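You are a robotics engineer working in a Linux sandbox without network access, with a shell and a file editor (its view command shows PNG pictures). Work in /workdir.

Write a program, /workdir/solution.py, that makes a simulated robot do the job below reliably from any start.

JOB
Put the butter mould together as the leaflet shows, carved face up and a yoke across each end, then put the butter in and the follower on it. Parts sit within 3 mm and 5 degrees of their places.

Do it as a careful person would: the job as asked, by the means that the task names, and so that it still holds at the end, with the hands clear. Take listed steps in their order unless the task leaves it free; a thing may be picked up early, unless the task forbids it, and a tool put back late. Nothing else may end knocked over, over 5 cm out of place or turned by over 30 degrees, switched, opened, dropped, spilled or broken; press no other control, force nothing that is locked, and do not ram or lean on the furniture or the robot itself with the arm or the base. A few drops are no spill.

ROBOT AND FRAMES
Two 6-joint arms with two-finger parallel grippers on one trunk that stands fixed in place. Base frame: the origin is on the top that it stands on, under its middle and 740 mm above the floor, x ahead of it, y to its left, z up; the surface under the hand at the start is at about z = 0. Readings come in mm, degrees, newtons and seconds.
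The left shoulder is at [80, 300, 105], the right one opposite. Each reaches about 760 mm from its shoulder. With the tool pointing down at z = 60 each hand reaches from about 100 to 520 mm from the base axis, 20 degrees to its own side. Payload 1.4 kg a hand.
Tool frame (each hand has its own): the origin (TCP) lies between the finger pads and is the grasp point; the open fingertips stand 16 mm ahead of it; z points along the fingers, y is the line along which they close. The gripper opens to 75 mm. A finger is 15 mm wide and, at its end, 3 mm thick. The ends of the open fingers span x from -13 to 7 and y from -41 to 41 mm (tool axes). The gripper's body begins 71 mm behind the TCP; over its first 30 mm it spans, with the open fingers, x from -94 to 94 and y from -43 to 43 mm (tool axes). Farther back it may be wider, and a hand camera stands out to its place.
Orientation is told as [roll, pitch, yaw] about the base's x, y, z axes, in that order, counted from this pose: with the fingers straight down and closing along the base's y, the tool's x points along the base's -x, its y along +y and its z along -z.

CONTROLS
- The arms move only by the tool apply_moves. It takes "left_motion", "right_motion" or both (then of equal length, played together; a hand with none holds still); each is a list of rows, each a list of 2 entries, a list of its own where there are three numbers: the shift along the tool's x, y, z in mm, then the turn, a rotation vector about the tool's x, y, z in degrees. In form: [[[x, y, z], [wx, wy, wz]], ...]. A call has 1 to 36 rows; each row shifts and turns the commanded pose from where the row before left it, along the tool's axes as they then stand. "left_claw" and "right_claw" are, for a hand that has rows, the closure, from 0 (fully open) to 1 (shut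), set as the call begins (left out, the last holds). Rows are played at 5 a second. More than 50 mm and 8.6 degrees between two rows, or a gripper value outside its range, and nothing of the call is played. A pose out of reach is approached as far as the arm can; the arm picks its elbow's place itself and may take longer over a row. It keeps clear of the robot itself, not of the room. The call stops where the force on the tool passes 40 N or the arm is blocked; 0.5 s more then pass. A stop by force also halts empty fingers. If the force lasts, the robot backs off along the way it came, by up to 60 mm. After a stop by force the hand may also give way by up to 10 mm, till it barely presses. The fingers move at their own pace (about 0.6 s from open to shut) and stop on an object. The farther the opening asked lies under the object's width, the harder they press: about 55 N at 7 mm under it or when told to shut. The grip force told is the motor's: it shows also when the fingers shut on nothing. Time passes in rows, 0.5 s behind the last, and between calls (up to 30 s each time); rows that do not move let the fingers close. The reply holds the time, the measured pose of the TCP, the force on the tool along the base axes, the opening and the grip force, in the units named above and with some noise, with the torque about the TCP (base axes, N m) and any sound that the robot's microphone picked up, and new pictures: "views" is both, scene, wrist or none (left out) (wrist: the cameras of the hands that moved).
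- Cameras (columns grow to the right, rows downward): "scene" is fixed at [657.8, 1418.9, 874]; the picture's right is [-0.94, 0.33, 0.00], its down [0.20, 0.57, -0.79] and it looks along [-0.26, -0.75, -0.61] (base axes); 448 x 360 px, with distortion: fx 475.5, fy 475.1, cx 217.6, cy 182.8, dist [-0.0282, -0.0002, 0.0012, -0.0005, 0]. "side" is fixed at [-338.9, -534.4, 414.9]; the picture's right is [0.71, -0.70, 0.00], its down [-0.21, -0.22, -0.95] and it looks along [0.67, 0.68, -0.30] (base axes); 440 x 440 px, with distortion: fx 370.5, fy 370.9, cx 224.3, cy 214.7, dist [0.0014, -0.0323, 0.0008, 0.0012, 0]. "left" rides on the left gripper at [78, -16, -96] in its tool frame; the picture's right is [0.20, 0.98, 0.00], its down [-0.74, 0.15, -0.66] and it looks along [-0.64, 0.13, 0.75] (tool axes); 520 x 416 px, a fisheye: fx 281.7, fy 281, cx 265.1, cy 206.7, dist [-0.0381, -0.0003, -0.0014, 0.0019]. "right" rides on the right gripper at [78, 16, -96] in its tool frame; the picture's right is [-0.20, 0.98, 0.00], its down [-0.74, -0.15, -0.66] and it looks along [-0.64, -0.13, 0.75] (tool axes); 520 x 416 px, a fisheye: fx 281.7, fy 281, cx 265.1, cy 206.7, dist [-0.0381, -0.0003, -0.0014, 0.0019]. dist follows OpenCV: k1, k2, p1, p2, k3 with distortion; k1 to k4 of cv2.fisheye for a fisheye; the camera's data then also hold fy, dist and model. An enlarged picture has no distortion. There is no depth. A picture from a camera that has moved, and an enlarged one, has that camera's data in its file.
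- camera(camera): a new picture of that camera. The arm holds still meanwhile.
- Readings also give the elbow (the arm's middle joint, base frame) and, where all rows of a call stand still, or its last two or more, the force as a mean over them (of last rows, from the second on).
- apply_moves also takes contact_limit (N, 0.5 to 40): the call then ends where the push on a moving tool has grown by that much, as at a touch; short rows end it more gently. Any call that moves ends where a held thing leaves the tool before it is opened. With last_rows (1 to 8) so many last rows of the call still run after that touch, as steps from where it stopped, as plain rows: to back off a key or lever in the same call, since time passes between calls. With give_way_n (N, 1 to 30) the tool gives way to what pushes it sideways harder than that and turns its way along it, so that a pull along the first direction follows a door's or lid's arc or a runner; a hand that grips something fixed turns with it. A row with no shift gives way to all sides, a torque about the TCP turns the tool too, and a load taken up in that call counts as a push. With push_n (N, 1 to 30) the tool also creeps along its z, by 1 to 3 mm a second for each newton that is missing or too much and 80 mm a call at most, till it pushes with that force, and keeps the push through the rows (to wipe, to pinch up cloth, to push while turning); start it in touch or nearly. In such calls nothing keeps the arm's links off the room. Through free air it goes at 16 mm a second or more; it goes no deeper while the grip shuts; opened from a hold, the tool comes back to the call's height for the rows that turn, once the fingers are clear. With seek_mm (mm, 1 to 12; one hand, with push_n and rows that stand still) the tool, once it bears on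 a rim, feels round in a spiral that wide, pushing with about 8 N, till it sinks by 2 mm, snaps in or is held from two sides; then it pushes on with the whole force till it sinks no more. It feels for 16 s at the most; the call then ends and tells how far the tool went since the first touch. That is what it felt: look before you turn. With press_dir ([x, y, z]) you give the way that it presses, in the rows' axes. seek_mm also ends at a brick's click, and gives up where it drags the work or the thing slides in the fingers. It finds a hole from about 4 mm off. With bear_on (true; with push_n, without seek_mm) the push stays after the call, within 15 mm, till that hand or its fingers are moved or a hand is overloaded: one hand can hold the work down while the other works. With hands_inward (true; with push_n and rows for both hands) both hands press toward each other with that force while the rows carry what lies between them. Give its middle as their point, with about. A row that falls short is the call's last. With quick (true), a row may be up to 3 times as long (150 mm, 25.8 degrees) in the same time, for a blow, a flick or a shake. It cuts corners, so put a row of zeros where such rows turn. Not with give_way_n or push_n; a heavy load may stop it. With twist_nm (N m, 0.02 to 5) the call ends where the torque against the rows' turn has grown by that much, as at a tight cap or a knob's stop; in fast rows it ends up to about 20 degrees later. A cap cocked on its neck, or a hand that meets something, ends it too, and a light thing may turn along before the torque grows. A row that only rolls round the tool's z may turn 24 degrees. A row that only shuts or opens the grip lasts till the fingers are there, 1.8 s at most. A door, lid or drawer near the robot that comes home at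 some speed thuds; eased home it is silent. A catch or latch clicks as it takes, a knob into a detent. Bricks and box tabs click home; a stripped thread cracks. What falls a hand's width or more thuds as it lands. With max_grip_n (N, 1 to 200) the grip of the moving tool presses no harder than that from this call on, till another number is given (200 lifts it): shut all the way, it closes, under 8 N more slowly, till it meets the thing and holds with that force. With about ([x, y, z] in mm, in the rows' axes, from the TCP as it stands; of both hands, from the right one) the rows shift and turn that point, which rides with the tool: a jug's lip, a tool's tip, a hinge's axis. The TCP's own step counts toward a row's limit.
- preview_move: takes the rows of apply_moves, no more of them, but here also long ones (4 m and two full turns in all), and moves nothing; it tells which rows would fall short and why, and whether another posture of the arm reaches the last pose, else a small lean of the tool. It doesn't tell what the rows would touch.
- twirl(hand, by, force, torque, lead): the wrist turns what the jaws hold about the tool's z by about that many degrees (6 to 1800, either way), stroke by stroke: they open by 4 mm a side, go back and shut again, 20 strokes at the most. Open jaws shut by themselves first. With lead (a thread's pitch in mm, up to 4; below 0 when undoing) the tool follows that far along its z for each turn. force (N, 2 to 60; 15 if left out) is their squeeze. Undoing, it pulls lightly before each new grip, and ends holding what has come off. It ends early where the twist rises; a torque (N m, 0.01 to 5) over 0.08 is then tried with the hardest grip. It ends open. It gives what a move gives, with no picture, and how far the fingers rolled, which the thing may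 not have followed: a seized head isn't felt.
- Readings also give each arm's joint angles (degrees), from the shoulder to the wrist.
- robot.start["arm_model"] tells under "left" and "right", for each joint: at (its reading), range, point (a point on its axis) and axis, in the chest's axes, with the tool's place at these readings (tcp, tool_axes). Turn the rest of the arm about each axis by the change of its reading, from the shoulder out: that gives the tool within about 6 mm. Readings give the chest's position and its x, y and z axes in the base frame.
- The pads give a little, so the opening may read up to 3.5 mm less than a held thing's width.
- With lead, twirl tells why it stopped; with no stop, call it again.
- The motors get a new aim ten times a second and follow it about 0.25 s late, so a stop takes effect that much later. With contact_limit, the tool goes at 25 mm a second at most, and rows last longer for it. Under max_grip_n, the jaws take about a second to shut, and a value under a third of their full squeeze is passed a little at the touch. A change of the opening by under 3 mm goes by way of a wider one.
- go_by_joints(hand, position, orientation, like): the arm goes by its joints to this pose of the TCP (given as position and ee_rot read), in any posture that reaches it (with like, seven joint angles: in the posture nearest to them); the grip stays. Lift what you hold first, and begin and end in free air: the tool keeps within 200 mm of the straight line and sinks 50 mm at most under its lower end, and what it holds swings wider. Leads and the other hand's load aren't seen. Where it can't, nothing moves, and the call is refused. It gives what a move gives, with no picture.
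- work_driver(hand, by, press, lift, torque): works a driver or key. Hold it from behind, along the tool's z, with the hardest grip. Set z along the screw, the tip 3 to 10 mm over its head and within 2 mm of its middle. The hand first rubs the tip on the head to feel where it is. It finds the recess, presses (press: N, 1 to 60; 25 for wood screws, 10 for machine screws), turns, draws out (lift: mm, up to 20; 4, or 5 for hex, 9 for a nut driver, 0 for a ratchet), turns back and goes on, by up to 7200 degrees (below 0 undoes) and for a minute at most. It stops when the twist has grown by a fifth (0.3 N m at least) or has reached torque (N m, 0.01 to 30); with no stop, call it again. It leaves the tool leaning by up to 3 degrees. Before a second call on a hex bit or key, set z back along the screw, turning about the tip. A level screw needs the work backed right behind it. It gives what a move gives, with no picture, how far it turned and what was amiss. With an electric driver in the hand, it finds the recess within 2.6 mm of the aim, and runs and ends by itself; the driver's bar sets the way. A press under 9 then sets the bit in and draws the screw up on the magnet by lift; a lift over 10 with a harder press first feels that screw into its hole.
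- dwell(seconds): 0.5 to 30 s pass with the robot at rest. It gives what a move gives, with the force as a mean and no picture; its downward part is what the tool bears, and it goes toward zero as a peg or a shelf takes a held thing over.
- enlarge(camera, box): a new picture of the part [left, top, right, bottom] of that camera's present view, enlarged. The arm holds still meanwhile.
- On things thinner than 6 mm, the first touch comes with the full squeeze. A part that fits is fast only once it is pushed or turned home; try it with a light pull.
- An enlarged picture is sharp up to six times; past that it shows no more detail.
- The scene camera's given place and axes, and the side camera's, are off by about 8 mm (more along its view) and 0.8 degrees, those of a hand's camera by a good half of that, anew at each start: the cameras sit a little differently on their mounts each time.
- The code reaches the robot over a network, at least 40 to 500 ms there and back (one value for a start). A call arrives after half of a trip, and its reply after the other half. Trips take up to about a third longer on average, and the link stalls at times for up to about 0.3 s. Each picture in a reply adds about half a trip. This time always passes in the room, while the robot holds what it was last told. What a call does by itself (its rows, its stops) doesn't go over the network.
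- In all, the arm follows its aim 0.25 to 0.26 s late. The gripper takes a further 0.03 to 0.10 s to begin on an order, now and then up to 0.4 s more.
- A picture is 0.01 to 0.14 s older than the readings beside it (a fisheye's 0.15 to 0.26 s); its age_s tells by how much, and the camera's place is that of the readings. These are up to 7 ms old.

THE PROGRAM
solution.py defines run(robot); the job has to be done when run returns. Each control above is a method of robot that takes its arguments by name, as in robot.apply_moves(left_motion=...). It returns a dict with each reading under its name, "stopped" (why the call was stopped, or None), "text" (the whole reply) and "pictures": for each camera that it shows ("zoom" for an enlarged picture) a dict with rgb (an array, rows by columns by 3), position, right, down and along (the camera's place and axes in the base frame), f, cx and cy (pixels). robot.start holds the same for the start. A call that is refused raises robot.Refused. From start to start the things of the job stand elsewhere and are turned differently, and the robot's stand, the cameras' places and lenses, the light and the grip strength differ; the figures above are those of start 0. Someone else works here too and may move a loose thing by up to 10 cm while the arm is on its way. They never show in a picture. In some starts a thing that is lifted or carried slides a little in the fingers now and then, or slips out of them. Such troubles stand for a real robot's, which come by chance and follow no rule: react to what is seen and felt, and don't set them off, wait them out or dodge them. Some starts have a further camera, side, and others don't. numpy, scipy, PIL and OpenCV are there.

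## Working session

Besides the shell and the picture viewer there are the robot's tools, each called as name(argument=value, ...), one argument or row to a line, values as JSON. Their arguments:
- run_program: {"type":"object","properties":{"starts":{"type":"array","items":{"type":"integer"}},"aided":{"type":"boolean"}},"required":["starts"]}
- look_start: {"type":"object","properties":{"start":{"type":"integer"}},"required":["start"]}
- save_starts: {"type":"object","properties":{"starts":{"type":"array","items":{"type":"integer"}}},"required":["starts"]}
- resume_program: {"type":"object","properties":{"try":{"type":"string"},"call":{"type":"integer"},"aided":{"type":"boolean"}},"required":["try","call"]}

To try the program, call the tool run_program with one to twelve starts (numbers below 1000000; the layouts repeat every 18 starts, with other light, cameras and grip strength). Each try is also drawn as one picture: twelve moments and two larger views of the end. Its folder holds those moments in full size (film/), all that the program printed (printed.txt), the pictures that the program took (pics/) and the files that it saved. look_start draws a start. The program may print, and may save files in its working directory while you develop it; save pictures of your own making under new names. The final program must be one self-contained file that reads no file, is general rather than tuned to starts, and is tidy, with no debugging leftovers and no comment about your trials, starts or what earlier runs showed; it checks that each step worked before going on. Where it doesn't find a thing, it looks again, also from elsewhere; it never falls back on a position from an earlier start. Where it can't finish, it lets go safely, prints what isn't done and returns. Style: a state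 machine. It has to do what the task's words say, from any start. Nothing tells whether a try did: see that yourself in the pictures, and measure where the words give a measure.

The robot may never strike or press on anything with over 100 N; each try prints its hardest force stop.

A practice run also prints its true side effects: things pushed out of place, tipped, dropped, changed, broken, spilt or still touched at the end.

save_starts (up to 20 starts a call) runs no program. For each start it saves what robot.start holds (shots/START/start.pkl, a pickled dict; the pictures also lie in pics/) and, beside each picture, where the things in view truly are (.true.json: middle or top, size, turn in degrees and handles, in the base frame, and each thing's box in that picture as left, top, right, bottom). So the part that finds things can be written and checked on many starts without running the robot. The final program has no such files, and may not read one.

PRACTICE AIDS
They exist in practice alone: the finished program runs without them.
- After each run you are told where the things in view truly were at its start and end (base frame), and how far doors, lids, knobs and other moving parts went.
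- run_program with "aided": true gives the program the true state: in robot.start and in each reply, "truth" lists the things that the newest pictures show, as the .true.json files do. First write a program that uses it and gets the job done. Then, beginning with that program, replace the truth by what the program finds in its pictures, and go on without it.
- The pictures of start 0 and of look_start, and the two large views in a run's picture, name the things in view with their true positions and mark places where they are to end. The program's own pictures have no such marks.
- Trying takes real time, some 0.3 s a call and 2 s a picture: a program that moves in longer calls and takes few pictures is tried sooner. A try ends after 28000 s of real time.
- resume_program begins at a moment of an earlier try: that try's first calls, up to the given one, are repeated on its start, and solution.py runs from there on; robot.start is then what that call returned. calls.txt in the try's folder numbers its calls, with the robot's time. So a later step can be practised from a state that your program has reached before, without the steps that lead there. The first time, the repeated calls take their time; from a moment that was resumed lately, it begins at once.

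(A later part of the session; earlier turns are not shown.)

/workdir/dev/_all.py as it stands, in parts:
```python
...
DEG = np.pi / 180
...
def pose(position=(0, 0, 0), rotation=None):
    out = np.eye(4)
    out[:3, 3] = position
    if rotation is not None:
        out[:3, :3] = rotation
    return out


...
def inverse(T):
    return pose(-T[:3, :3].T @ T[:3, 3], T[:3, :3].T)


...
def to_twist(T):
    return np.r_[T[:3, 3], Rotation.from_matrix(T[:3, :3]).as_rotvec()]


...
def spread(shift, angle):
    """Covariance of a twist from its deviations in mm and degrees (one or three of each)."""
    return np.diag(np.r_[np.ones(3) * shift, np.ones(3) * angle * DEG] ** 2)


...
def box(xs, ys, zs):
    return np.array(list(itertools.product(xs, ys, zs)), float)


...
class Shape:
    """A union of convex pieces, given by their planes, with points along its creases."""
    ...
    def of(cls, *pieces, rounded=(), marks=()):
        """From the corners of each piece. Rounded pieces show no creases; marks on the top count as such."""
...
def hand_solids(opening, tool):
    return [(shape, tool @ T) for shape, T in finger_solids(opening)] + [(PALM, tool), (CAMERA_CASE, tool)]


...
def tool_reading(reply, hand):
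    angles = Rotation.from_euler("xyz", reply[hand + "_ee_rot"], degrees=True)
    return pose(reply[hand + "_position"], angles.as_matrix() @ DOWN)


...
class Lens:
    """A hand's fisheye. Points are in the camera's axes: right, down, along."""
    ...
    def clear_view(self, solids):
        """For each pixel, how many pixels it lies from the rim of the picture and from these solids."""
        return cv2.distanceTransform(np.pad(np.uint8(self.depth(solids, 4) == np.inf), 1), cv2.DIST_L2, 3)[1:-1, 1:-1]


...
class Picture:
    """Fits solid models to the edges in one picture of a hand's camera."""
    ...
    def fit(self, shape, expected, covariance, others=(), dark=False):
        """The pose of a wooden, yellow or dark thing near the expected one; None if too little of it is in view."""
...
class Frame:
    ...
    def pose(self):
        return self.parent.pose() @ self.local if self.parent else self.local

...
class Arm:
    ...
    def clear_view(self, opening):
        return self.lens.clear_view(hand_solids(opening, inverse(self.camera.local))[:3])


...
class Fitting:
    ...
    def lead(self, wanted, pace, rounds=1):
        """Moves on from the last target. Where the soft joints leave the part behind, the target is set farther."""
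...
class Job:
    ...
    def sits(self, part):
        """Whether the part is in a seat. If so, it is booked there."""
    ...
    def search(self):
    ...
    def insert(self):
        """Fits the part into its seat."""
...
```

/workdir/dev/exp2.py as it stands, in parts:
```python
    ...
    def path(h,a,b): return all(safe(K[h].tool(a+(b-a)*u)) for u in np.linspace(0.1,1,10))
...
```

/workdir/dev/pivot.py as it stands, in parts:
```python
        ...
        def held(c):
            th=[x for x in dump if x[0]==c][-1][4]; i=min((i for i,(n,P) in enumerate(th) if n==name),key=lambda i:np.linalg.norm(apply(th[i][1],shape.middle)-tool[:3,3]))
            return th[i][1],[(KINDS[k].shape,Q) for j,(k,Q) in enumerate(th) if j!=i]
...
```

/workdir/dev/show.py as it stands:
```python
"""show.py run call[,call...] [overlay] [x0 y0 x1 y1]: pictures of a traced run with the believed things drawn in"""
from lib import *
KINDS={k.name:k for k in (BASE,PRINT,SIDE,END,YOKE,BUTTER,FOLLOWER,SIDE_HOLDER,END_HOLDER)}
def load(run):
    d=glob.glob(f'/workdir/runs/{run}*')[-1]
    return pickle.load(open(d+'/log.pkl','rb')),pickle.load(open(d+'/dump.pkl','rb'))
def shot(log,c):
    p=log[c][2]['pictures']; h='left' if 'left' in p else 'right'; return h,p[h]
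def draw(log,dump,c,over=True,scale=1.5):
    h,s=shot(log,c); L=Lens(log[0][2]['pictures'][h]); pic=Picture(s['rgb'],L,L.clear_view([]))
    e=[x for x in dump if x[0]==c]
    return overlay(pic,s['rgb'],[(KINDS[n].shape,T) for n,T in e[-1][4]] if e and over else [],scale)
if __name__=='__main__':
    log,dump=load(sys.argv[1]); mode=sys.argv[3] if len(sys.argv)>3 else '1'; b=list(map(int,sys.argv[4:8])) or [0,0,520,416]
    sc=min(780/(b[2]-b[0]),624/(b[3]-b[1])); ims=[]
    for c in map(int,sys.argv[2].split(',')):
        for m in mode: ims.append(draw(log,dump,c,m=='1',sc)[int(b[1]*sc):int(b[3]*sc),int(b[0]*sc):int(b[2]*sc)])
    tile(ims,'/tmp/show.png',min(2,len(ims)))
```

```bash
cd /workdir/dev; cat > /tmp/q.py <<'E'
import sys; sys.path.insert(0,'/workdir/dev')
from show import *
import re
rows={'butter':[],'follower':[]}
for d in sorted(glob.glob('/workdir/runs/02[567]_*')):
    tr=open(d+'/trace.txt').read().split('\n'); dump=pickle.load(open(d+'/dump.pkl','rb'))
    for k in rows:
        H=[i for i,l in enumerate(tr) if 'HELDFIT '+k in l]; S=[l for l in tr if 'sits '+k in l and 'True' in l]
        if not H or not S: continue
        i=H[-1]; c=int(tr[i][1:].split()[0]); num=lambda l:np.array(re.findall(r'\[([-\d. ]*)\]',l)[-1].split(),float)
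        h,s=num(tr[i]),num(S[-1]); e=dict([x for x in dump if x[0]==c][-1][4]); cam=inverse(e[k])[:3,3]
        j=max(n for n in range(i) if '== INSERT' in tr[n]); e0=dict([x for x in dump if x[0]==int(tr[j][1:].split()[0])+1][-1][4])
        up=(inverse(e0[k])@e0['base'])[:3,2]; lead=np.sign(-up[:2])
        got=[re.search(r'got \[(.*?)\]',x)[1].split() for x in tr[j:i] if 'got [' in x]
        rows[k].append(np.r_[int(d[-3:]),lead[0]*np.sign(cam[0]),np.array(got[-1][:2],float),h[:2]*lead,s[:2]*lead,(s-h)[0]*np.sign(cam[0])])
np.set_printoptions(precision=1,suppress=True,linewidth=200)
for k,r in rows.items():
    r=np.array(r); print(k,'start leadnear | got(lead) | held(lead) | sits(lead) | sits-held toward camera'); print(r); print('mean',r.mean(0)[1:],'sd',r.std(0)[1:])
E
timeout 300 python3 /tmp/q.py
```

```text
butter start leadnear | got(lead) | held(lead) | sits(lead) | sits-held toward camera
[[400.    1.   -1.   -1.4  -1.8  -1.2  -0.1  -0.1   1.7]
 [401.   -1.    1.2   0.9   1.    0.   -0.6  -1.6   1.6]
 [402.   -1.    0.1  -0.9  -0.6  -0.1  -1.3  -2.2   0.7]
 [403.    1.   -3.3   0.6  -3.1   1.2  -0.6   0.7   2.5]
 [404.    1.    0.    0.2  -1.   -0.5   1.   -0.3   2. ]
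 [405.   -1.   -0.3  -1.8  -1.1  -2.4  -2.8   0.4   1.7]
 [406.    1.   -3.    0.7  -4.3   1.    0.9   0.8   5.2]
 [407.    1.   -1.    0.4  -3.3   0.4   0.2   1.4   3.5]
 [409.    1.   -2.8  -0.7  -4.6  -0.4  -0.4  -0.4   4.2]
 [410.    1.   -0.1  -0.2  -0.3   0.5   1.2  -0.3   1.5]
 [411.    1.   -1.4   0.2  -1.   -0.1   1.5   1.7   2.5]
 [414.    1.   -1.3  -1.3  -2.8  -1.1   0.1   1.6   2.9]
 [415.    1.   -0.2   1.1  -1.3  -0.2   0.2   0.1   1.5]
 [416.    1.   -1.4  -2.8  -3.2  -2.2   0.2   1.8   3.4]
 [502.    1.   -1.3  -0.6  -3.   -0.7   0.6   0.5   3.6]
 [503.   -1.    1.2  -1.    3.   -0.9   1.2   0.2   1.8]
 [504.    1.   -2.1  -0.2  -2.8  -0.7   1.4   2.3   4.2]
 [505.    1.   -3.3  -0.6  -4.2  -1.7  -3.2   0.9   1. ]
 [506.    1.   -2.2  -0.3  -3.    0.4   0.9  -1.2   3.9]
 [507.    1.    0.3   0.9  -1.8   0.4   0.7   0.3   2.5]
 [508.    1.   -2.   -0.8  -2.3  -0.6  -0.7   1.3   1.6]
 [510.   -1.   -1.5  -0.1  -0.    0.3  -0.6  -1.6   0.6]
 [512.    1.   -1.1  -0.1  -3.5  -0.4   0.6   2.    4.1]
 [514.    1.   -0.2   0.9  -1.7   1.   -0.8   0.    0.9]
 [516.    1.   -3.4  -1.2  -4.7  -1.4  -1.3  -1.2   3.4]
 [518.    1.   -3.4  -0.2  -5.2  -2.    1.    2.2   6.2]]
mean [ 0.6 -1.3 -0.3 -2.2 -0.4 -0.   0.4  2.6] sd [0.8 1.4 0.9 1.9 1.  1.2 1.2 1.4]
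follower start leadnear | got(lead) | held(lead) | sits(lead) | sits-held toward camera
[[400.   -1.   -0.6   1.9  -1.1   0.8  -0.7   0.7  -0.4]
 [401.    1.   -0.1   2.5  -0.3   2.2  -0.    0.8   0.3]
 [402.    1.   -1.6   1.6  -2.2   1.4  -1.6   1.6   0.6]
 [403.   -1.   -2.    1.2  -1.2  -0.7  -0.3  -0.3  -0.9]
 [404.    1.   -0.5   1.1  -1.8   1.6  -1.6   1.2   0.2]
 [405.    1.   -0.5   0.2  -1.2   0.2  -1.6   0.4  -0.4]
 [406.    1.   -0.4   0.4  -1.3   0.2  -0.6   0.3   0.7]
 [407.    1.    0.7   0.8  -0.3   0.5  -0.3   0.7   0. ]
 [409.    1.   -0.1   0.7  -1.5   0.6  -0.8   0.5   0.7]
 [410.    1.   -0.6   1.7  -1.2   1.2  -1.4   1.4  -0.2]
 [411.    1.   -0.7   1.3  -1.8   1.3  -1.8   1.    0. ]
 [414.    1.   -3.3   0.5  -2.9   0.7  -2.2   0.9   0.7]
 [415.    1.   -0.2   0.9  -1.2   0.9  -1.    0.4   0.2]
 [416.    1.   -1.    0.8  -1.2   0.2  -1.7   0.2  -0.5]
 [502.    1.   -1.1   0.   -1.6  -0.1  -2.    0.   -0.4]
 [503.   -1.    0.5   0.3   0.7   0.2   0.4   0.3   0.3]
 [504.    1.   -1.5   1.8  -1.8   1.7  -1.5   2.2   0.3]
 [505.    1.   -0.1   1.8  -0.3   1.6  -0.5   0.9  -0.2]
 [506.    1.   -0.4   0.2  -1.8  -0.4  -1.9  -0.4  -0.1]
 [507.    1.   -0.5   3.5  -0.6   2.   -0.8   0.1  -0.2]
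 [508.    1.    0.    1.8  -0.8   1.1  -1.1   1.1  -0.3]
 [510.    1.   -0.3   1.   -1.1   0.6  -0.8   1.    0.3]
 [512.    1.   -0.2   1.9  -0.9   1.1  -0.8   0.8   0.1]
 [514.    1.   -0.7   1.4  -1.7   0.8  -1.1   0.9   0.6]
 [516.    1.    0.1   1.2  -1.6   0.4  -2.2  -0.1  -0.6]
 [518.    1.   -0.6   2.1  -2.    1.5  -1.8   1.5   0.2]]
mean [ 0.8 -0.6  1.3 -1.3  0.8 -1.1  0.7  0. ] sd [0.6 0.8 0.8 0.7 0.7 0.7 0.6 0.4]
```

```bash
cd /workdir/dev; cat > /tmp/q.py <<'E'
import sys; sys.path.insert(0,'/workdir/dev')
from show import *
import re
INS=[(0,0,0),(.5,.5,.5),(.9,.9,.9),(.9,.5,.9),(1.3,.9,1.3),(1.3,1.3,1.3)]
SH=[Shape.of(box((-48+a,48-a),(-23.5+b,23.5-b),(c,36-c))) for a,b,c in INS]
rows=[];rows2=[]
for d in sorted(glob.glob('/workdir/runs/027_*'))+sorted(glob.glob('/workdir/runs/025_*'))[:8]:
    tr=open(d+'/trace.txt').read().split('\n'); log,dump=load(d.split('/')[-1]); k='butter'
    H=[i for i,l in enumerate(tr) if 'HELDFIT '+k in l]; S=[l for l in tr if 'sits '+k in l and 'True' in l]
    if not H or not S: continue
    i=H[-1]; num=lambda l:np.array(re.findall(r'\[([-\d. ]*)\]',l)[-1].split(),float); h,s=num(tr[i]),num(S[-1])
    j=max(n for n in range(i) if '== INSERT' in tr[n])
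    for c,out in ((int(tr[i][1:].split()[0]),rows),(int(tr[j][1:].split()[0])+1,rows2)):
        E=[x for x in dump if x[0]==c][-1][4]; e=dict(E); sg=np.sign(inverse(e[k])[0,3])
        hand,sh=shot(log,c); L=Lens(log[0][2]['pictures'][hand]); r0=log[0][2]; p0=r0['pictures'][hand]
        cam=inverse(tool_reading(r0,hand))@pose(p0['position'],np.column_stack([p0[w] for w in('right','down','along')]))
        pic=Picture(sh['rgb'],L,L.clear_view(hand_solids(47,inverse(cam))[:3])); others=[(KINDS[n].shape,T) for n,T in E if n!=k]
        r=[]
        for S_ in SH:
            f=pic.fit(S_,e[k],spread([3,1,3],[1,2,1]),others); t=to_twist(inverse(e[k])@f.pose); r.append([t[0]*sg,t[2],t[4]/DEG*sg,f.quality,(s-h)[0]*sg-t[0]*sg])
        out.append(r)
np.set_printoptions(precision=2,suppress=True,linewidth=200)
for R in (rows,rows2):
    R=np.array(R); print('x toward camera, z, pitch, quality, residual to sits',len(R))
    for n,a in enumerate(INS): print(a,R[:,n].mean(0),'sd',R[:,n].std(0))
E
timeout 500 python3 /tmp/q.py
```

```text
x toward camera, z, pitch, quality, residual to sits 20
(0, 0, 0) [0.23 0.14 0.21 0.86 2.41] sd [0.61 0.46 0.28 0.07 1.7 ]
(0.5, 0.5, 0.5) [ 1.66  1.89 -0.09  0.86  0.97] sd [0.86 0.54 0.21 0.06 1.49]
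(0.9, 0.9, 0.9) [ 2.83  3.46 -0.19  0.86 -0.19] sd [1.17 1.06 0.79 0.06 1.55]
(0.9, 0.5, 0.9) [1.9  2.45 0.24 0.86 0.73] sd [0.85 0.61 0.36 0.06 1.43]
(1.3, 0.9, 1.3) [ 2.77  4.11  0.15  0.87 -0.13] sd [2.01 1.13 0.82 0.05 2.15]
(1.3, 1.3, 1.3) [ 3.76  5.03 -0.23  0.86 -1.13] sd [2.26 1.43 1.05 0.06 2.39]
x toward camera, z, pitch, quality, residual to sits 20
(0, 0, 0) [-0.06  0.26  0.3   0.76  2.69] sd [0.58 0.41 1.14 0.1  1.56]
(0.5, 0.5, 0.5) [ 1.67  1.99 -0.09  0.75  0.97] sd [0.55 0.56 0.87 0.11 1.36]
(0.9, 0.9, 0.9) [ 2.86  3.13 -0.05  0.75 -0.23] sd [0.87 0.96 1.09 0.11 1.31]
(0.9, 0.5, 0.9) [2.02 2.33 0.67 0.76 0.61] sd [0.95 0.91 1.22 0.11 1.36]
(1.3, 0.9, 1.3) [ 3.39  3.72  0.39  0.78 -0.76] sd [1.14 1.14 1.26 0.11 1.38]
(1.3, 1.3, 1.3) [ 4.19  4.52 -0.32  0.75 -1.56] sd [1.14 1.25 1.43 0.1  1.4 ]
```

```bash
cd /workdir; ls src dev; wc -l src/*.py; cat src/j_job.py
```

```text
dev:
_all.py
anch.py
anch2.py
anch3.py
anch4.py
armfit.py
bench.pkl
bench.py
bfound.pkl
blind.py
build.py
c_kin.py
cams.py
cast.py
cock.py
det.py
detall.py
drops.py
dropshow.py
edges.py
exam.py
exam2.py
exp1.py
exp2.py
exp3.py
exp4.py
fake.py
fallen.py
feas.py
feas2.py
fing.py
fing2.py
fit1.pkl
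fit1.py
fit2.py
found.pkl
hue1.py
hue2.py
ins.py
ins2.py
insp.py
kin0.py
lag.py
lag2.py
lag3.py
lag4.py
layouts.py
lean.py
lib.py
m1.png
m2.png
miss.py
mkbench.py
mkposes.py
mock0.py
mock1.py
mock2.py
mont.py
pivot.py
poses.py
q.py
replay.py
right1.py
right2.py
rubs.py
scen.py
scenes0.png
scenes1.png
sets.py
show.py
starts.pkl
survey1.py
swing.py
swing2.py
t1.py
t2.py
t3.py
topview.py
trace.py
v0.py
watch.py

src:
a_geometry.py
b_things.py
c_kinematics.py
d_vision.py
d_vision2.py
e_belief.py
f_arm.py
g_scene.py
h_plan.py
i_search.py
j_job.py
   204 src/a_geometry.py
   152 src/b_things.py
    76 src/c_kinematics.py
   252 src/d_vision.py
   184 src/d_vision2.py
    93 src/e_belief.py
   211 src/f_arm.py
   235 src/g_scene.py
   349 src/h_plan.py
    72 src/i_search.py
   536 src/j_job.py
  2364 total


# ---------------------------------------------------------------- setting a part into its seat

HALFWAY = 26    # the height at which an end board that has missed a dado shows it, and is not yet wedged


class Fitting:
    """Brings a held part into its seat. A corner goes in first and feels for the walls, and then the part is righted."""

    def __init__(self, scene, plan, attempt=0):
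        self.scene, self.plan, self.arm, self.kind, grip = scene, plan, plan.arm, plan.part.kind, inverse(plan.part.local)
        for self.slant in (1, 0.6, 0.3):        # less tilt where the wrist cannot give it all
            rated = sorted(((self.arm.solve(raised(self.seat() @ self.kind.waiting(corner, self.slant) @ grip, 4))[1], corner)
                            for corner in self.kind.corners(plan.goal)), reverse=True)
            if rated[0][0] > 1:
                break
        self.room, self.corner = rated[attempt % max(sum(room > 2 for room, _ in rated), 1)]
        self.trim, self.target, self.rubbed = np.zeros(3), None, False

    def seat(self):
        return self.scene.base.pose() @ self.plan.goal

    def aim(self, height, shifts=(0, 0), tilts=(0, 0), swivel=0):
        """The tool's pose with the leading corner so high above its seat and so far beyond its walls."""
        return self.seat() @ self.kind.entry(self.corner, height, shifts, np.multiply(self.slant, tilts), swivel) @ inverse(self.plan.part.local)

    def waiting(self):
        return self.seat() @ self.kind.waiting(self.corner, self.slant) @ inverse(self.plan.part.local)

    def height(self):
        return (inverse(self.seat()) @ self.plan.part.pose())[2, 3]

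    def lead(self, wanted, pace, rounds=1):
        """Moves on from the last target. Where the soft joints leave the part behind, the target is set farther."""
        middle = apply(self.plan.part.local, self.kind.leads[1].level * Z)
        for _ in range(rounds):
            start, self.target = self.target, pose(self.trim) @ wanted
            self.arm.glide([self.target], pace, start)
            behind = (apply(wanted, middle) - apply(self.arm.tool.pose(), middle)) * (1, 1, 0)
            if np.linalg.norm(behind) < 0.9:
                return
            self.trim = np.clip(self.trim + 0.8 * behind, -6, 6)

    def rub(self, radius):
        """Feels round in a spiral, bearing lightly on whatever holds the part up, so that it may drop in."""
        height, phases = self.height() - 2.5, np.linspace(0, 1, 25)
        self.trim, self.rubbed, start = np.zeros(3), True, self.target
        spiral = [self.aim(height, radius * np.sin(np.pi * phase) ** 0.5 * rot(Z * 6 * np.pi * phase)[:2, 0], swivel=np.sin(10 * np.pi * phase))
                  for phase in phases[:-1]]
        self.target = spiral[-1]
        self.arm.glide(spiral, 6, start)

    def held_up(self, level):
        excess = self.height() - max(level + 2.5, 1.3)
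        return excess > 3.5 or excess > 0 and self.arm.bearing > 7

    def lower(self, height):
        """Goes straight down, warily at first, and gives up where the part stays held up."""
        start = self.height() - 4.5
        for level in np.linspace(start, height, 2 + int((start - height) / 10)) if start > height + 3 else [height]:
            self.trim /= 2
            self.lead(self.aim(level), 3)
            if self.held_up(level) and not self.rubbed:
                self.rub(5)
                self.lead(self.aim(level), 3)
            if self.held_up(level) and self.height() > 3:
                raise Setback(f"the {self.kind.name} did not go in")

    def find_dados(self):
        """An edge of an end board that has missed its dado tips the side board outward. A swivel lets that fall back over it."""
        for swivel in (0, 3, 5):
            if swivel:
                self.arm.glide([self.aim(HALFWAY + 6, swivel=way * swivel) for way in (1, -1, 0)], 1.2)
                self.target = self.aim(HALFWAY + 6)
                self.lead(self.aim(HALFWAY), 2, 2)
            self.scene.belief.loosen(self.scene.base, NUDGED)
            self.scene.study(self.arm)
            if self.scene.splay(self.arm) < 3:
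                return
        raise Setback("the end board has missed a dado and pushes the side boards apart")

    def run(self):
        along, across = self.kind.leads
        first, second = along.rim - along.bite, across.rim - across.bite
        tilted, rolled, push = (along.tilt, across.tilt), (0, across.tilt), along.push / 2 if first == second else 0
        self.lead(self.aim(first, (-along.back, -across.back), tilted), 3)
        self.lead(self.aim(first, (along.push, -across.back), tilted), 1.5, 3)
        self.lead(self.aim(first, (along.push, -across.back), rolled), 1.5)
        self.lead(self.aim(second, (push, -across.back), rolled), 3)
        self.lead(self.aim(second, (push, across.push), rolled), 1.5, 4)
        self.lead(self.aim(second, (push, across.push)), 2.5, 3)
        self.lead(self.aim(second - 2, (push, across.push / 2)), 2.5)
        if self.kind is END:
            self.lower(HALFWAY)
            self.find_dados()
        self.lower(self.kind.drop or -2.5)


# ---------------------------------------------------------------- the job

PATIENCE = 14   # setbacks in a row after which the job is given up
COCKED = 10     # how far off the corners of a part may be that is in its seat, but not home


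State = Enum("State", "SEARCH CHOOSE CALIBRATE APPROACH DRAG GRIP OFFER RECEIVE CARRY INSERT EASE SET_DOWN RELEASE TAMP "
                      "INSPECT RECOVER EXAMINE FINISH DONE")


class Job:
    """Each state is a method that does one step, checks it and names the next state."""

    def __init__(self, robot):
        self.robot, self.scene = robot, Scene(robot)
        self.planner = Planner(self.scene)
        self.lookout = Lookout(self.scene, self.planner)
        self.arm, self.plan, self.onward = self.scene.arms[0], None, None
        self.looks = 0          # in the present search
        self.attempts = 0       # with the present grip
        self.setbacks = 0       # since a part last went into its place
        self.eased = None       # the part that was last gripped, if it was to be righted in its seat
        for arm in self.scene.arms:
            self.scene.study(arm)

    def run(self):
        state = State.SEARCH
        for _ in range(900):
            try:
                state = getattr(self, state.name.lower())()
            except (Setback, self.robot.Refused) as trouble:
                print(f"{state.name.lower()}: {trouble}")
                self.setbacks += 1
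                state = State.DONE if state is State.FINISH else State.RECOVER if self.setbacks < PATIENCE + 4 else State.FINISH
            if state is State.DONE:
                return
        self.finish()

    # ------------------------------------------------------------ helpers

    def go(self, arm, joints, **options):
        way = self.planner.way(arm, joints, arm.load(), theirs=self.scene.other(arm).joints)
        if way is None:
            raise Setback(f"there is no clear way for the {arm.hand} arm")
        arm.travel(way, **options)

    def park(self, arm):
        if np.abs(arm.joints - arm.rest).max() > 5:
            self.go(arm, arm.rest)

    def use(self, arm):
        self.arm = arm
        self.park(self.scene.other(arm))

    def look_around(self, arms, *focus):
        view = self.lookout.next_view(arms, self.arm)
        if view is None:
            return []
        self.use(view[0])
        self.arm.travel(view[1], opening=None if self.arm.held else NARROW, look=True)
        return self.scene.study(self.arm, *focus)

    def waiting_parts(self):
        """The parts of the kind that the leaflet has next."""
        for kind in LEAFLET_ORDER:
            parts = [thing for thing in self.scene.things if thing.kind is kind and thing.seat is None]
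            if parts:
                return parts
        return []

    def missing(self, thing, fallen_at=None):
        """Starts a search for a thing that is not where it was, or for the holder that has gone with it."""
        if fallen_at is None and isinstance(thing.parent, Thing) and thing.parent.lost:
            thing = thing.parent
        if fallen_at is None and thing.kind.seats and (thing.parent or thing.sought):
            fallen_at = thing.pose()[:3, 3]
        thing.sought = True
        self.scene.lose(thing, fallen_at)
        self.lookout.suspect(thing.pose()[:3, 3])
        self.looks = 0
        return State.SEARCH

    def needed(self):
        """The lost things that the job cannot do without."""
        return [thing for thing in self.scene.things if thing.lost and (not thing.kind.rack or self.scene.riders(thing))]

    def resume(self):
        """Goes on, by way of a search if a thing has got lost meanwhile."""
        for thing in self.needed():
            if thing.local is not None:
                return self.missing(thing)
        self.lookout.begin()
        return State.SEARCH

    def check_hold(self):
        """Looks how the part sits in the hand, and gives all that was seen."""
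        arm, part, before = self.arm, self.arm.held, self.arm.held.local
        seen = self.scene.study(arm)
        if not arm.clasps(self.plan.width) or part not in seen:
            raise Setback(f"the {part.kind.name} is not in the hand as it should be")
        if part.shift(part.local, before) > 6:
            raise Setback(f"the {part.kind.name} has slid in the hand")
        return seen

    def check_seat(self):
        """Looks whether the part is in its seat before the hand lets go."""
        arm, part, scene = self.arm, self.arm.held, self.scene
        scene.belief.loosen(scene.base, NUDGED)
        scene.belief.loosen(part, arm.sliding() / 25)
        part.vouched = True
        arm.glide([arm.tool.pose()], look=True)
        scene.study(arm)
        if self.attempts < 3 and (part.missed or scene.misfit(part, raised(self.plan.goal, part.kind.drop)) > part.kind.slack + 1.2):
            raise Setback(f"the {part.kind.name} is not in its seat yet")

    def sits(self, part):
        """Whether the part is in a seat. If so, it is booked there."""
        for seat, goal in self.scene.free_seats(part.kind):
            if self.scene.misfit(part, goal) < part.kind.slack:
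                self.scene.belief.place(part, self.scene.base, goal, FLAT_ON_TOP)
                part.seat, part.fallen, self.setbacks = seat, False, 0
                return True
        return False

    # ------------------------------------------------------------ states

    def search(self):
        scene, needed = self.scene, self.needed()
        if not any(thing.lost for thing in scene.things) or self.looks >= (24 if needed else 3):
            return State.CARRY if self.plan and self.plan.arm.held else State.CHOOSE
        vanished = [part for thing in needed if thing.local is not None for part in [thing, *scene.riders(thing)] if part.kind.seats]
        if self.looks == 9 and vanished and not scene.base.lost and not scene.strays():
            return self.missing(vanished[0], vanished[0].pose()[:3, 3])
        self.looks += 1
        self.look_around([self.arm] if self.arm.held and self.looks < 6 else scene.arms)
        for part in scene.strays():
            if len(scene.snapshots) >= 3 and not scene.find_fallen(part) and len(scene.snapshots) > 9:
                self.looks = 24
        return State.SEARCH

    def choose(self):
        self.plan, self.attempts, parts = None, 0, self.waiting_parts()
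        if not parts or self.setbacks >= PATIENCE:
            return State.FINISH
        for stray in self.scene.strays():
            self.setbacks += PATIENCE // 3
            return self.missing(stray)
        name, parts = parts[0].kind.name, [part for part in parts if self.scene.known(part)]
        if not parts or self.scene.base.lost:
            self.looks, self.setbacks = 0, self.setbacks + PATIENCE // 3
            self.lookout.begin()
            raise Setback(f"the {'base' if parts else name} has not been found")
        fallen = [part for part in parts if part.fallen]
        if any(map(self.sits, fallen)):
            return State.CHOOSE
        self.plan = next(filter(None, map(self.planner.tamping, fallen)), None)
        if self.plan:
            return State.TAMP
        self.plan = (self.planner.choose(fallen) or self.planner.choose([part for part in parts if not part.fallen])
                     or next(filter(None, map(self.planner.drag, fallen)), None))
        if self.plan is None:
            self.lookout.suspect(parts[0].pose()[:3, 3])
            self.look_around(self.scene.arms)
            raise Setback(f"there is no way to take the {name} to its place")
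        return State.CALIBRATE

    def calibrate(self):
        """An arm whose camera has seen little is not known well enough to grip. It takes a look at the base first."""
        self.lookout.suspect(self.scene.base.pose()[:3, 3])
        for arm in [self.scene.other(self.plan.arm)] * self.plan.righting + [self.plan.arm]:
            for _ in range(3):
                if arm.landmarks < 2:
                    self.look_around([arm])
        return State.APPROACH

    def approach(self):
        plan, scene = self.plan, self.scene
        arm, part, before = plan.arm, plan.part, plan.part.pose()
        self.use(arm)
        above = self.planner.aloft(arm, arm.solve(before @ plan.grip)[0], hand_points(WIDEST))
        self.go(arm, above, opening=plan.opening, look=True)
        scene.study(arm)
        for thing in (part, scene.base):
            if not scene.known(thing):
                self.setbacks += 1
                return self.missing(thing)
        if np.linalg.norm(part.pose()[:3, 3] - before[:3, 3]) > 20:
            return State.CHOOSE
        if not plan.width:
            return State.DRAG
        if not plan.righting:
            self.plan = self.planner.best(part, part.pose(), [(plan.seat, plan.goal)], [arm])
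        return State.GRIP if self.plan else State.CHOOSE

    def drag(self):
        """Presses lightly on the part and draws it along. Where it has got to is then looked at anew."""
        arm, plan = self.arm, self.plan
        first, last = plan.part.pose() @ plan.grip, plan.goal @ plan.grip
        arm.travel([arm.solve(raised(first, 20))[0]], 25)
        arm.settle(raised(first, 12))
        arm.glide([raised(first, -4), raised(last, -4), raised(last, 25)], 5)
        self.setbacks += 2
        return self.missing(plan.part, plan.goal[:3, 3])

    def grip(self):
        """Comes down along the faces that the pads are to take, with a last look on the way."""
        arm, plan, scene = self.arm, self.plan, self.scene
        part, before = plan.part, plan.part.pose()
        across = (before @ plan.grip)[:3, 1]
        up = unit(Z - across[2] * across)
        lift = (apply(before, part.shape.corners) @ up).max() + 8 - (apply(before @ plan.grip, finger_points(plan.width)) @ up).min()
        arm.travel([arm.solve(pose(lift * up) @ before @ plan.grip)[0]], 25, opening=plan.opening, look=True)
        if part.parent:
            scene.belief.loosen(part, spread([2, 0, 0], [1, 0, 0]))
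        if part not in scene.study(arm, part) and (part.missed or not self.planner.regret(arm, part, plan.grip[None])):
            self.planner.failures.append(plan)
            self.setbacks += 1
            return self.missing(part)
        if np.linalg.norm(part.pose()[:3, 3] - before[:3, 3]) > 10:
            return State.CHOOSE
        taking = part.pose() @ plan.grip
        if part.fallen or plan.opening < plan.width + 14:
            arm.settle(pose((lift - 3) * up) @ taking)
        arm.glide([pose((lift - 3) * up) @ taking, taking], 7)
        arm.grip(0, part.kind.squeeze)
        if not arm.clasps(plan.width):
            raise Setback(f"the fingers did not close on the {part.kind.name}")
        if part.parent:
            scene.belief.loosen(part.parent, NUDGED)
        scene.attach(part, arm.tool, GRIPPED)
        arm.held = part
        seat, goal = min(scene.free_seats(part.kind), key=lambda place: scene.misfit(part, place[1]))
        self.eased = part if part is not self.eased and plan.seat is not None and scene.misfit(part, goal) < COCKED else None
        if self.eased:
            plan.seat, plan.goal = seat, goal
            return State.EASE
        arm.glide([raised(arm.tool.pose(), 24)], 7)
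        return State.CARRY

    def offer(self):
        """Holds the part out to the other hand."""
        giver, part = self.arm, self.plan.part
        giver.travel([self.planner.aloft(giver, giver.joints, giver.load())], look=True)
        self.check_hold()
        self.onward = self.planner.handover(giver, self.plan.width)
        if self.onward is None:
            return State.SET_DOWN
        self.go(giver, giver.solve(self.onward.goal @ inverse(part.local))[0], pace=30)
        self.scene.belief.loosen(giver.linkage, np.diag(JOINT_DOUBT ** 2) / 4)
        giver.landmarks = 0
        return State.RECEIVE

    def receive(self):
        """The other hand takes the part, and only then the first lets go."""
        giver, plan, scene = self.arm, self.onward, self.scene
        taker, part = plan.arm, plan.part
        self.go(taker, taker.solve(backed(part.pose() @ plan.grip, 70))[0], opening=plan.opening, look=True)
        scene.study(taker, part)
        taker.glide([backed(part.pose() @ plan.grip, 42)], look=True)
        if part not in scene.study(taker, part):
            raise Setback(f"the {taker.hand} hand does not see the {part.kind.name} where it is held out")
        taker.settle(backed(part.pose() @ plan.grip, 36))
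        taker.glide([part.pose() @ plan.grip], 5)
        taker.grip(0, part.kind.squeeze)
        if not taker.clasps(plan.width):
            raise Setback(f"the {taker.hand} hand did not close on the {part.kind.name}")
        scene.attach(part, taker.tool, GRIPPED + spread(1.3, 2))
        giver.held, taker.held, width = None, part, self.plan.width
        plan.seat, plan.goal = self.scene.free_seats(part.kind)[0]
        self.arm, self.plan, self.onward, self.attempts = taker, plan, None, 0
        giver.grip(min(width + 14, WIDEST))
        giver.glide([backed(giver.tool.pose(), 35)], 6)
        return State.CARRY

    def carry(self):
        arm, part, scene = self.plan.arm, self.plan.part, self.scene
        self.use(arm)
        if self.attempts > 4 or self.setbacks >= PATIENCE or scene.base.lost:
            return State.SET_DOWN
        if self.plan.seat is None:
            return State.OFFER if self.plan.righting else State.SET_DOWN
        plan = (self.planner.best(part, None, [(self.plan.seat, self.plan.goal)], [arm])
                or self.planner.best(part, None, self.scene.free_seats(part.kind), [arm]))
        if plan is None or Fitting(scene, plan).room < -1.5:
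            return State.SET_DOWN
        self.plan, before = plan, Fitting(scene, plan, self.setbacks).waiting()
        self.go(arm, self.planner.aloft(arm, arm.solve(before)[0], arm.load()), look=True)
        if scene.base not in self.check_hold():
            self.attempts += not scene.base.missed
            return self.missing(scene.base)
        if np.linalg.norm(Fitting(scene, plan, self.setbacks).waiting()[:3, 3] - before[:3, 3]) > 30:
            return State.CARRY
        return State.INSERT

    def insert(self):
        """Fits the part into its seat."""
        arm, fitting = self.arm, Fitting(self.scene, self.plan, self.setbacks)
        arm.travel([arm.solve(raised(fitting.waiting(), 4))[0]], 25, look=True)
        if self.scene.base not in self.check_hold():
            raise Setback("the base is not where it was")
        arm.settle(fitting.waiting())
        fitting.run()
        self.check_seat()
        return State.RELEASE

    def ease(self):
        """A part that is cocked in its seat is righted there, since pulling it out could take its neighbours along."""
        fitting = Fitting(self.scene, self.plan)
        fitting.lead(fitting.aim(max(fitting.height(), 1)), 1.5, 2)
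        fitting.lower(self.plan.part.kind.drop or -2.5)
        self.check_seat()
        return State.RELEASE

    def set_down(self):
        """Lays the part on a free spot or, where that fails again and again, lowers it right where it is."""
        arm, plan, part = self.arm, self.plan, self.plan.part
        if self.attempts > 6 or self.setbacks > PATIENCE + 1:
            plan.seat, plan.goal = None, raised(part.pose(), -lowest(part.shape, part.pose()[None])[0])
        else:
            if plan.seat is not None or plan.goal is None or self.attempts:
                self.planner.failures.append(plan)
                way_out = self.planner.to_table(arm, not plan.righting)
                if way_out is None:
                    raise Setback(f"there is no free spot for the {part.kind.name}")
                plan.seat, plan.goal = None, way_out.goal
            self.go(arm, arm.solve(raised(plan.goal, 20) @ inverse(part.local))[0], look=True)
            self.scene.study(arm)
        with suppress(Setback):
            arm.glide([raised(plan.goal, -2) @ inverse(part.local)], 4, contact_limit=15)
        arm.glide([arm.tool.pose()])
        return State.RELEASE

    def release(self):
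        arm, plan, part, scene = self.arm, self.plan, self.plan.part, self.scene
        tips = apply(arm.tool.pose(), finger_points(arm.opening))[:, 2].min()
        top = apply(part.pose(), part.shape.corners)[:, 2].max()
        arm.held, part.fallen = None, tilt_of(part.pose()) > 5 or part.pose()[2, 3] > 6
        if plan.seat is None:
            scene.attach(part, None, spread([2, 2, 1], [0.5, 0.5, 2]))
        else:
            scene.belief.place(part, scene.base, plan.goal, LET_GO)
        arm.grip(plan.width + (5 if part.kind is YOKE else 14))
        arm.glide([raised(arm.tool.pose(), top - tips + 8)], 7)
        if plan.seat is None:
            return self.missing(part, part.pose()[:3, 3]) if part.fallen else State.CHOOSE
        self.plan = self.planner.tamping(part) or plan
        return State.INSPECT if self.plan is plan else State.TAMP

    def tamp(self):
        """The butter falls the last of its way and may catch on the walls, so the shut fingertips follow it down."""
        arm, plan, scene = self.plan.arm, self.plan, self.scene
        self.use(arm)
        self.go(arm, arm.solve(raised(scene.base.pose() @ plan.goal @ plan.grip, 40))[0], opening=0, look=True)
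        scene.study(arm)
        down = scene.base.pose() @ plan.goal @ plan.grip
        with suppress(Setback):
            arm.glide([raised(down, 30), down, down], 5, contact_limit=20)
        arm.glide([raised(down, 30)])
        scene.belief.place(plan.part, scene.base, plan.goal, LET_GO)
        return State.INSPECT

    def inspect(self):
        """Looks from two sides whether the part sits, and afresh from elsewhere if it does not seem to."""
        arm, part, scene = self.arm, self.plan.part, self.scene
        arm.travel([self.planner.aloft(arm, arm.solve(raised(arm.tool.pose(), 15))[0], arm.load())], opening=WIDEST, look=True)
        views = [part in scene.study(arm, part)]
        self.lookout.focus(part)
        for look in range(4):
            if look == 2:
                scene.belief.place(part, scene.base, self.plan.goal, LET_GO)
                views = []
            views.append(part in self.look_around(scene.arms, part))
            if sum(views) > 1 and self.sits(part):
                return self.resume()
        self.setbacks += 1
        print(f"inspect: the {part.kind.name} does not sit in its place")
        if not any(views):
            return self.missing(part, part.pose()[:3, 3])
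        scene.attach(part, None, spread(1.5, 1.5))
        return self.resume()

    def recover(self):
        """Gets the hands clear after a setback, and goes on with what is still held."""
        arm, other, plan = self.arm, self.scene.other(self.arm), self.plan
        self.attempts += 1
        if self.onward:
            self.planner.failures.append(self.onward)
            self.onward = None
        if np.linalg.norm(other.tool.pose()[:3, 3] - arm.tool.pose()[:3, 3]) < 110:
            other.grip(min(other.opening + 14, WIDEST))
            other.glide([backed(other.tool.pose(), 35)], 6)
        if arm.held and arm.clasps(plan.width):
            self.scene.belief.loosen(self.scene.base, NUDGED)
            with suppress(Setback):
                arm.travel(self.planner.ascent(arm, arm.joints, arm.load() + 30 * Z), 10)
            return State.EXAMINE if self.attempts < 5 and self.setbacks < PATIENCE else State.CARRY
        part, place, arm.held = arm.held, arm.moment_ago(), None
        if part:
            self.missing(part, place)
        elif plan:
            self.planner.failures.append(plan)
        self.plan = None
        arm.grip(min(arm.opening + 20, WIDEST))
        arm.travel([self.planner.aloft(arm, arm.joints, arm.load())], 15)
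        return State.SEARCH

    def examine(self):
        """A hand's own camera sees a part edge-on, so the other one looks from the side how it now sits between the pads."""
        arm, other, part = self.arm, self.scene.other(self.arm), self.arm.held
        self.use(arm)
        middle = flat(300, 0.15 * arm.kinematics.foot[1], 100, 0) @ pose(rotation=DOWN)
        self.go(arm, self.planner.aloft(arm, arm.solve(middle)[0], arm.load() + 30 * Z))
        self.lookout.focus(part, arm.tool.pose()[:3, 1])
        for _ in range(2):
            view = self.lookout.next_view([other], other, arm.joints)
            if view:
                other.travel(view[1], opening=NARROW, look=True)
                if self.scene.examine(other):
                    break
        self.use(arm)
        return self.resume()

    def finish(self):
        left = [thing.kind.name for thing in self.scene.things if thing.kind.seats and thing.seat is None]
        print("Not in place: " + ", ".join(left) if left else "The mould is together, with the butter and the follower in it.")
        for arm in self.scene.arms:
            if arm.held:
                with suppress(Setback):
                    arm.glide([raised(arm.tool.pose(), -lowest(arm.held.shape, arm.held.pose()[None])[0])], 4, contact_limit=15)
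                arm.held = None
                arm.grip(min(arm.opening + 14, WIDEST))
            self.park(arm)
        return State.DONE


def run(robot):
    Job(robot).run()
```

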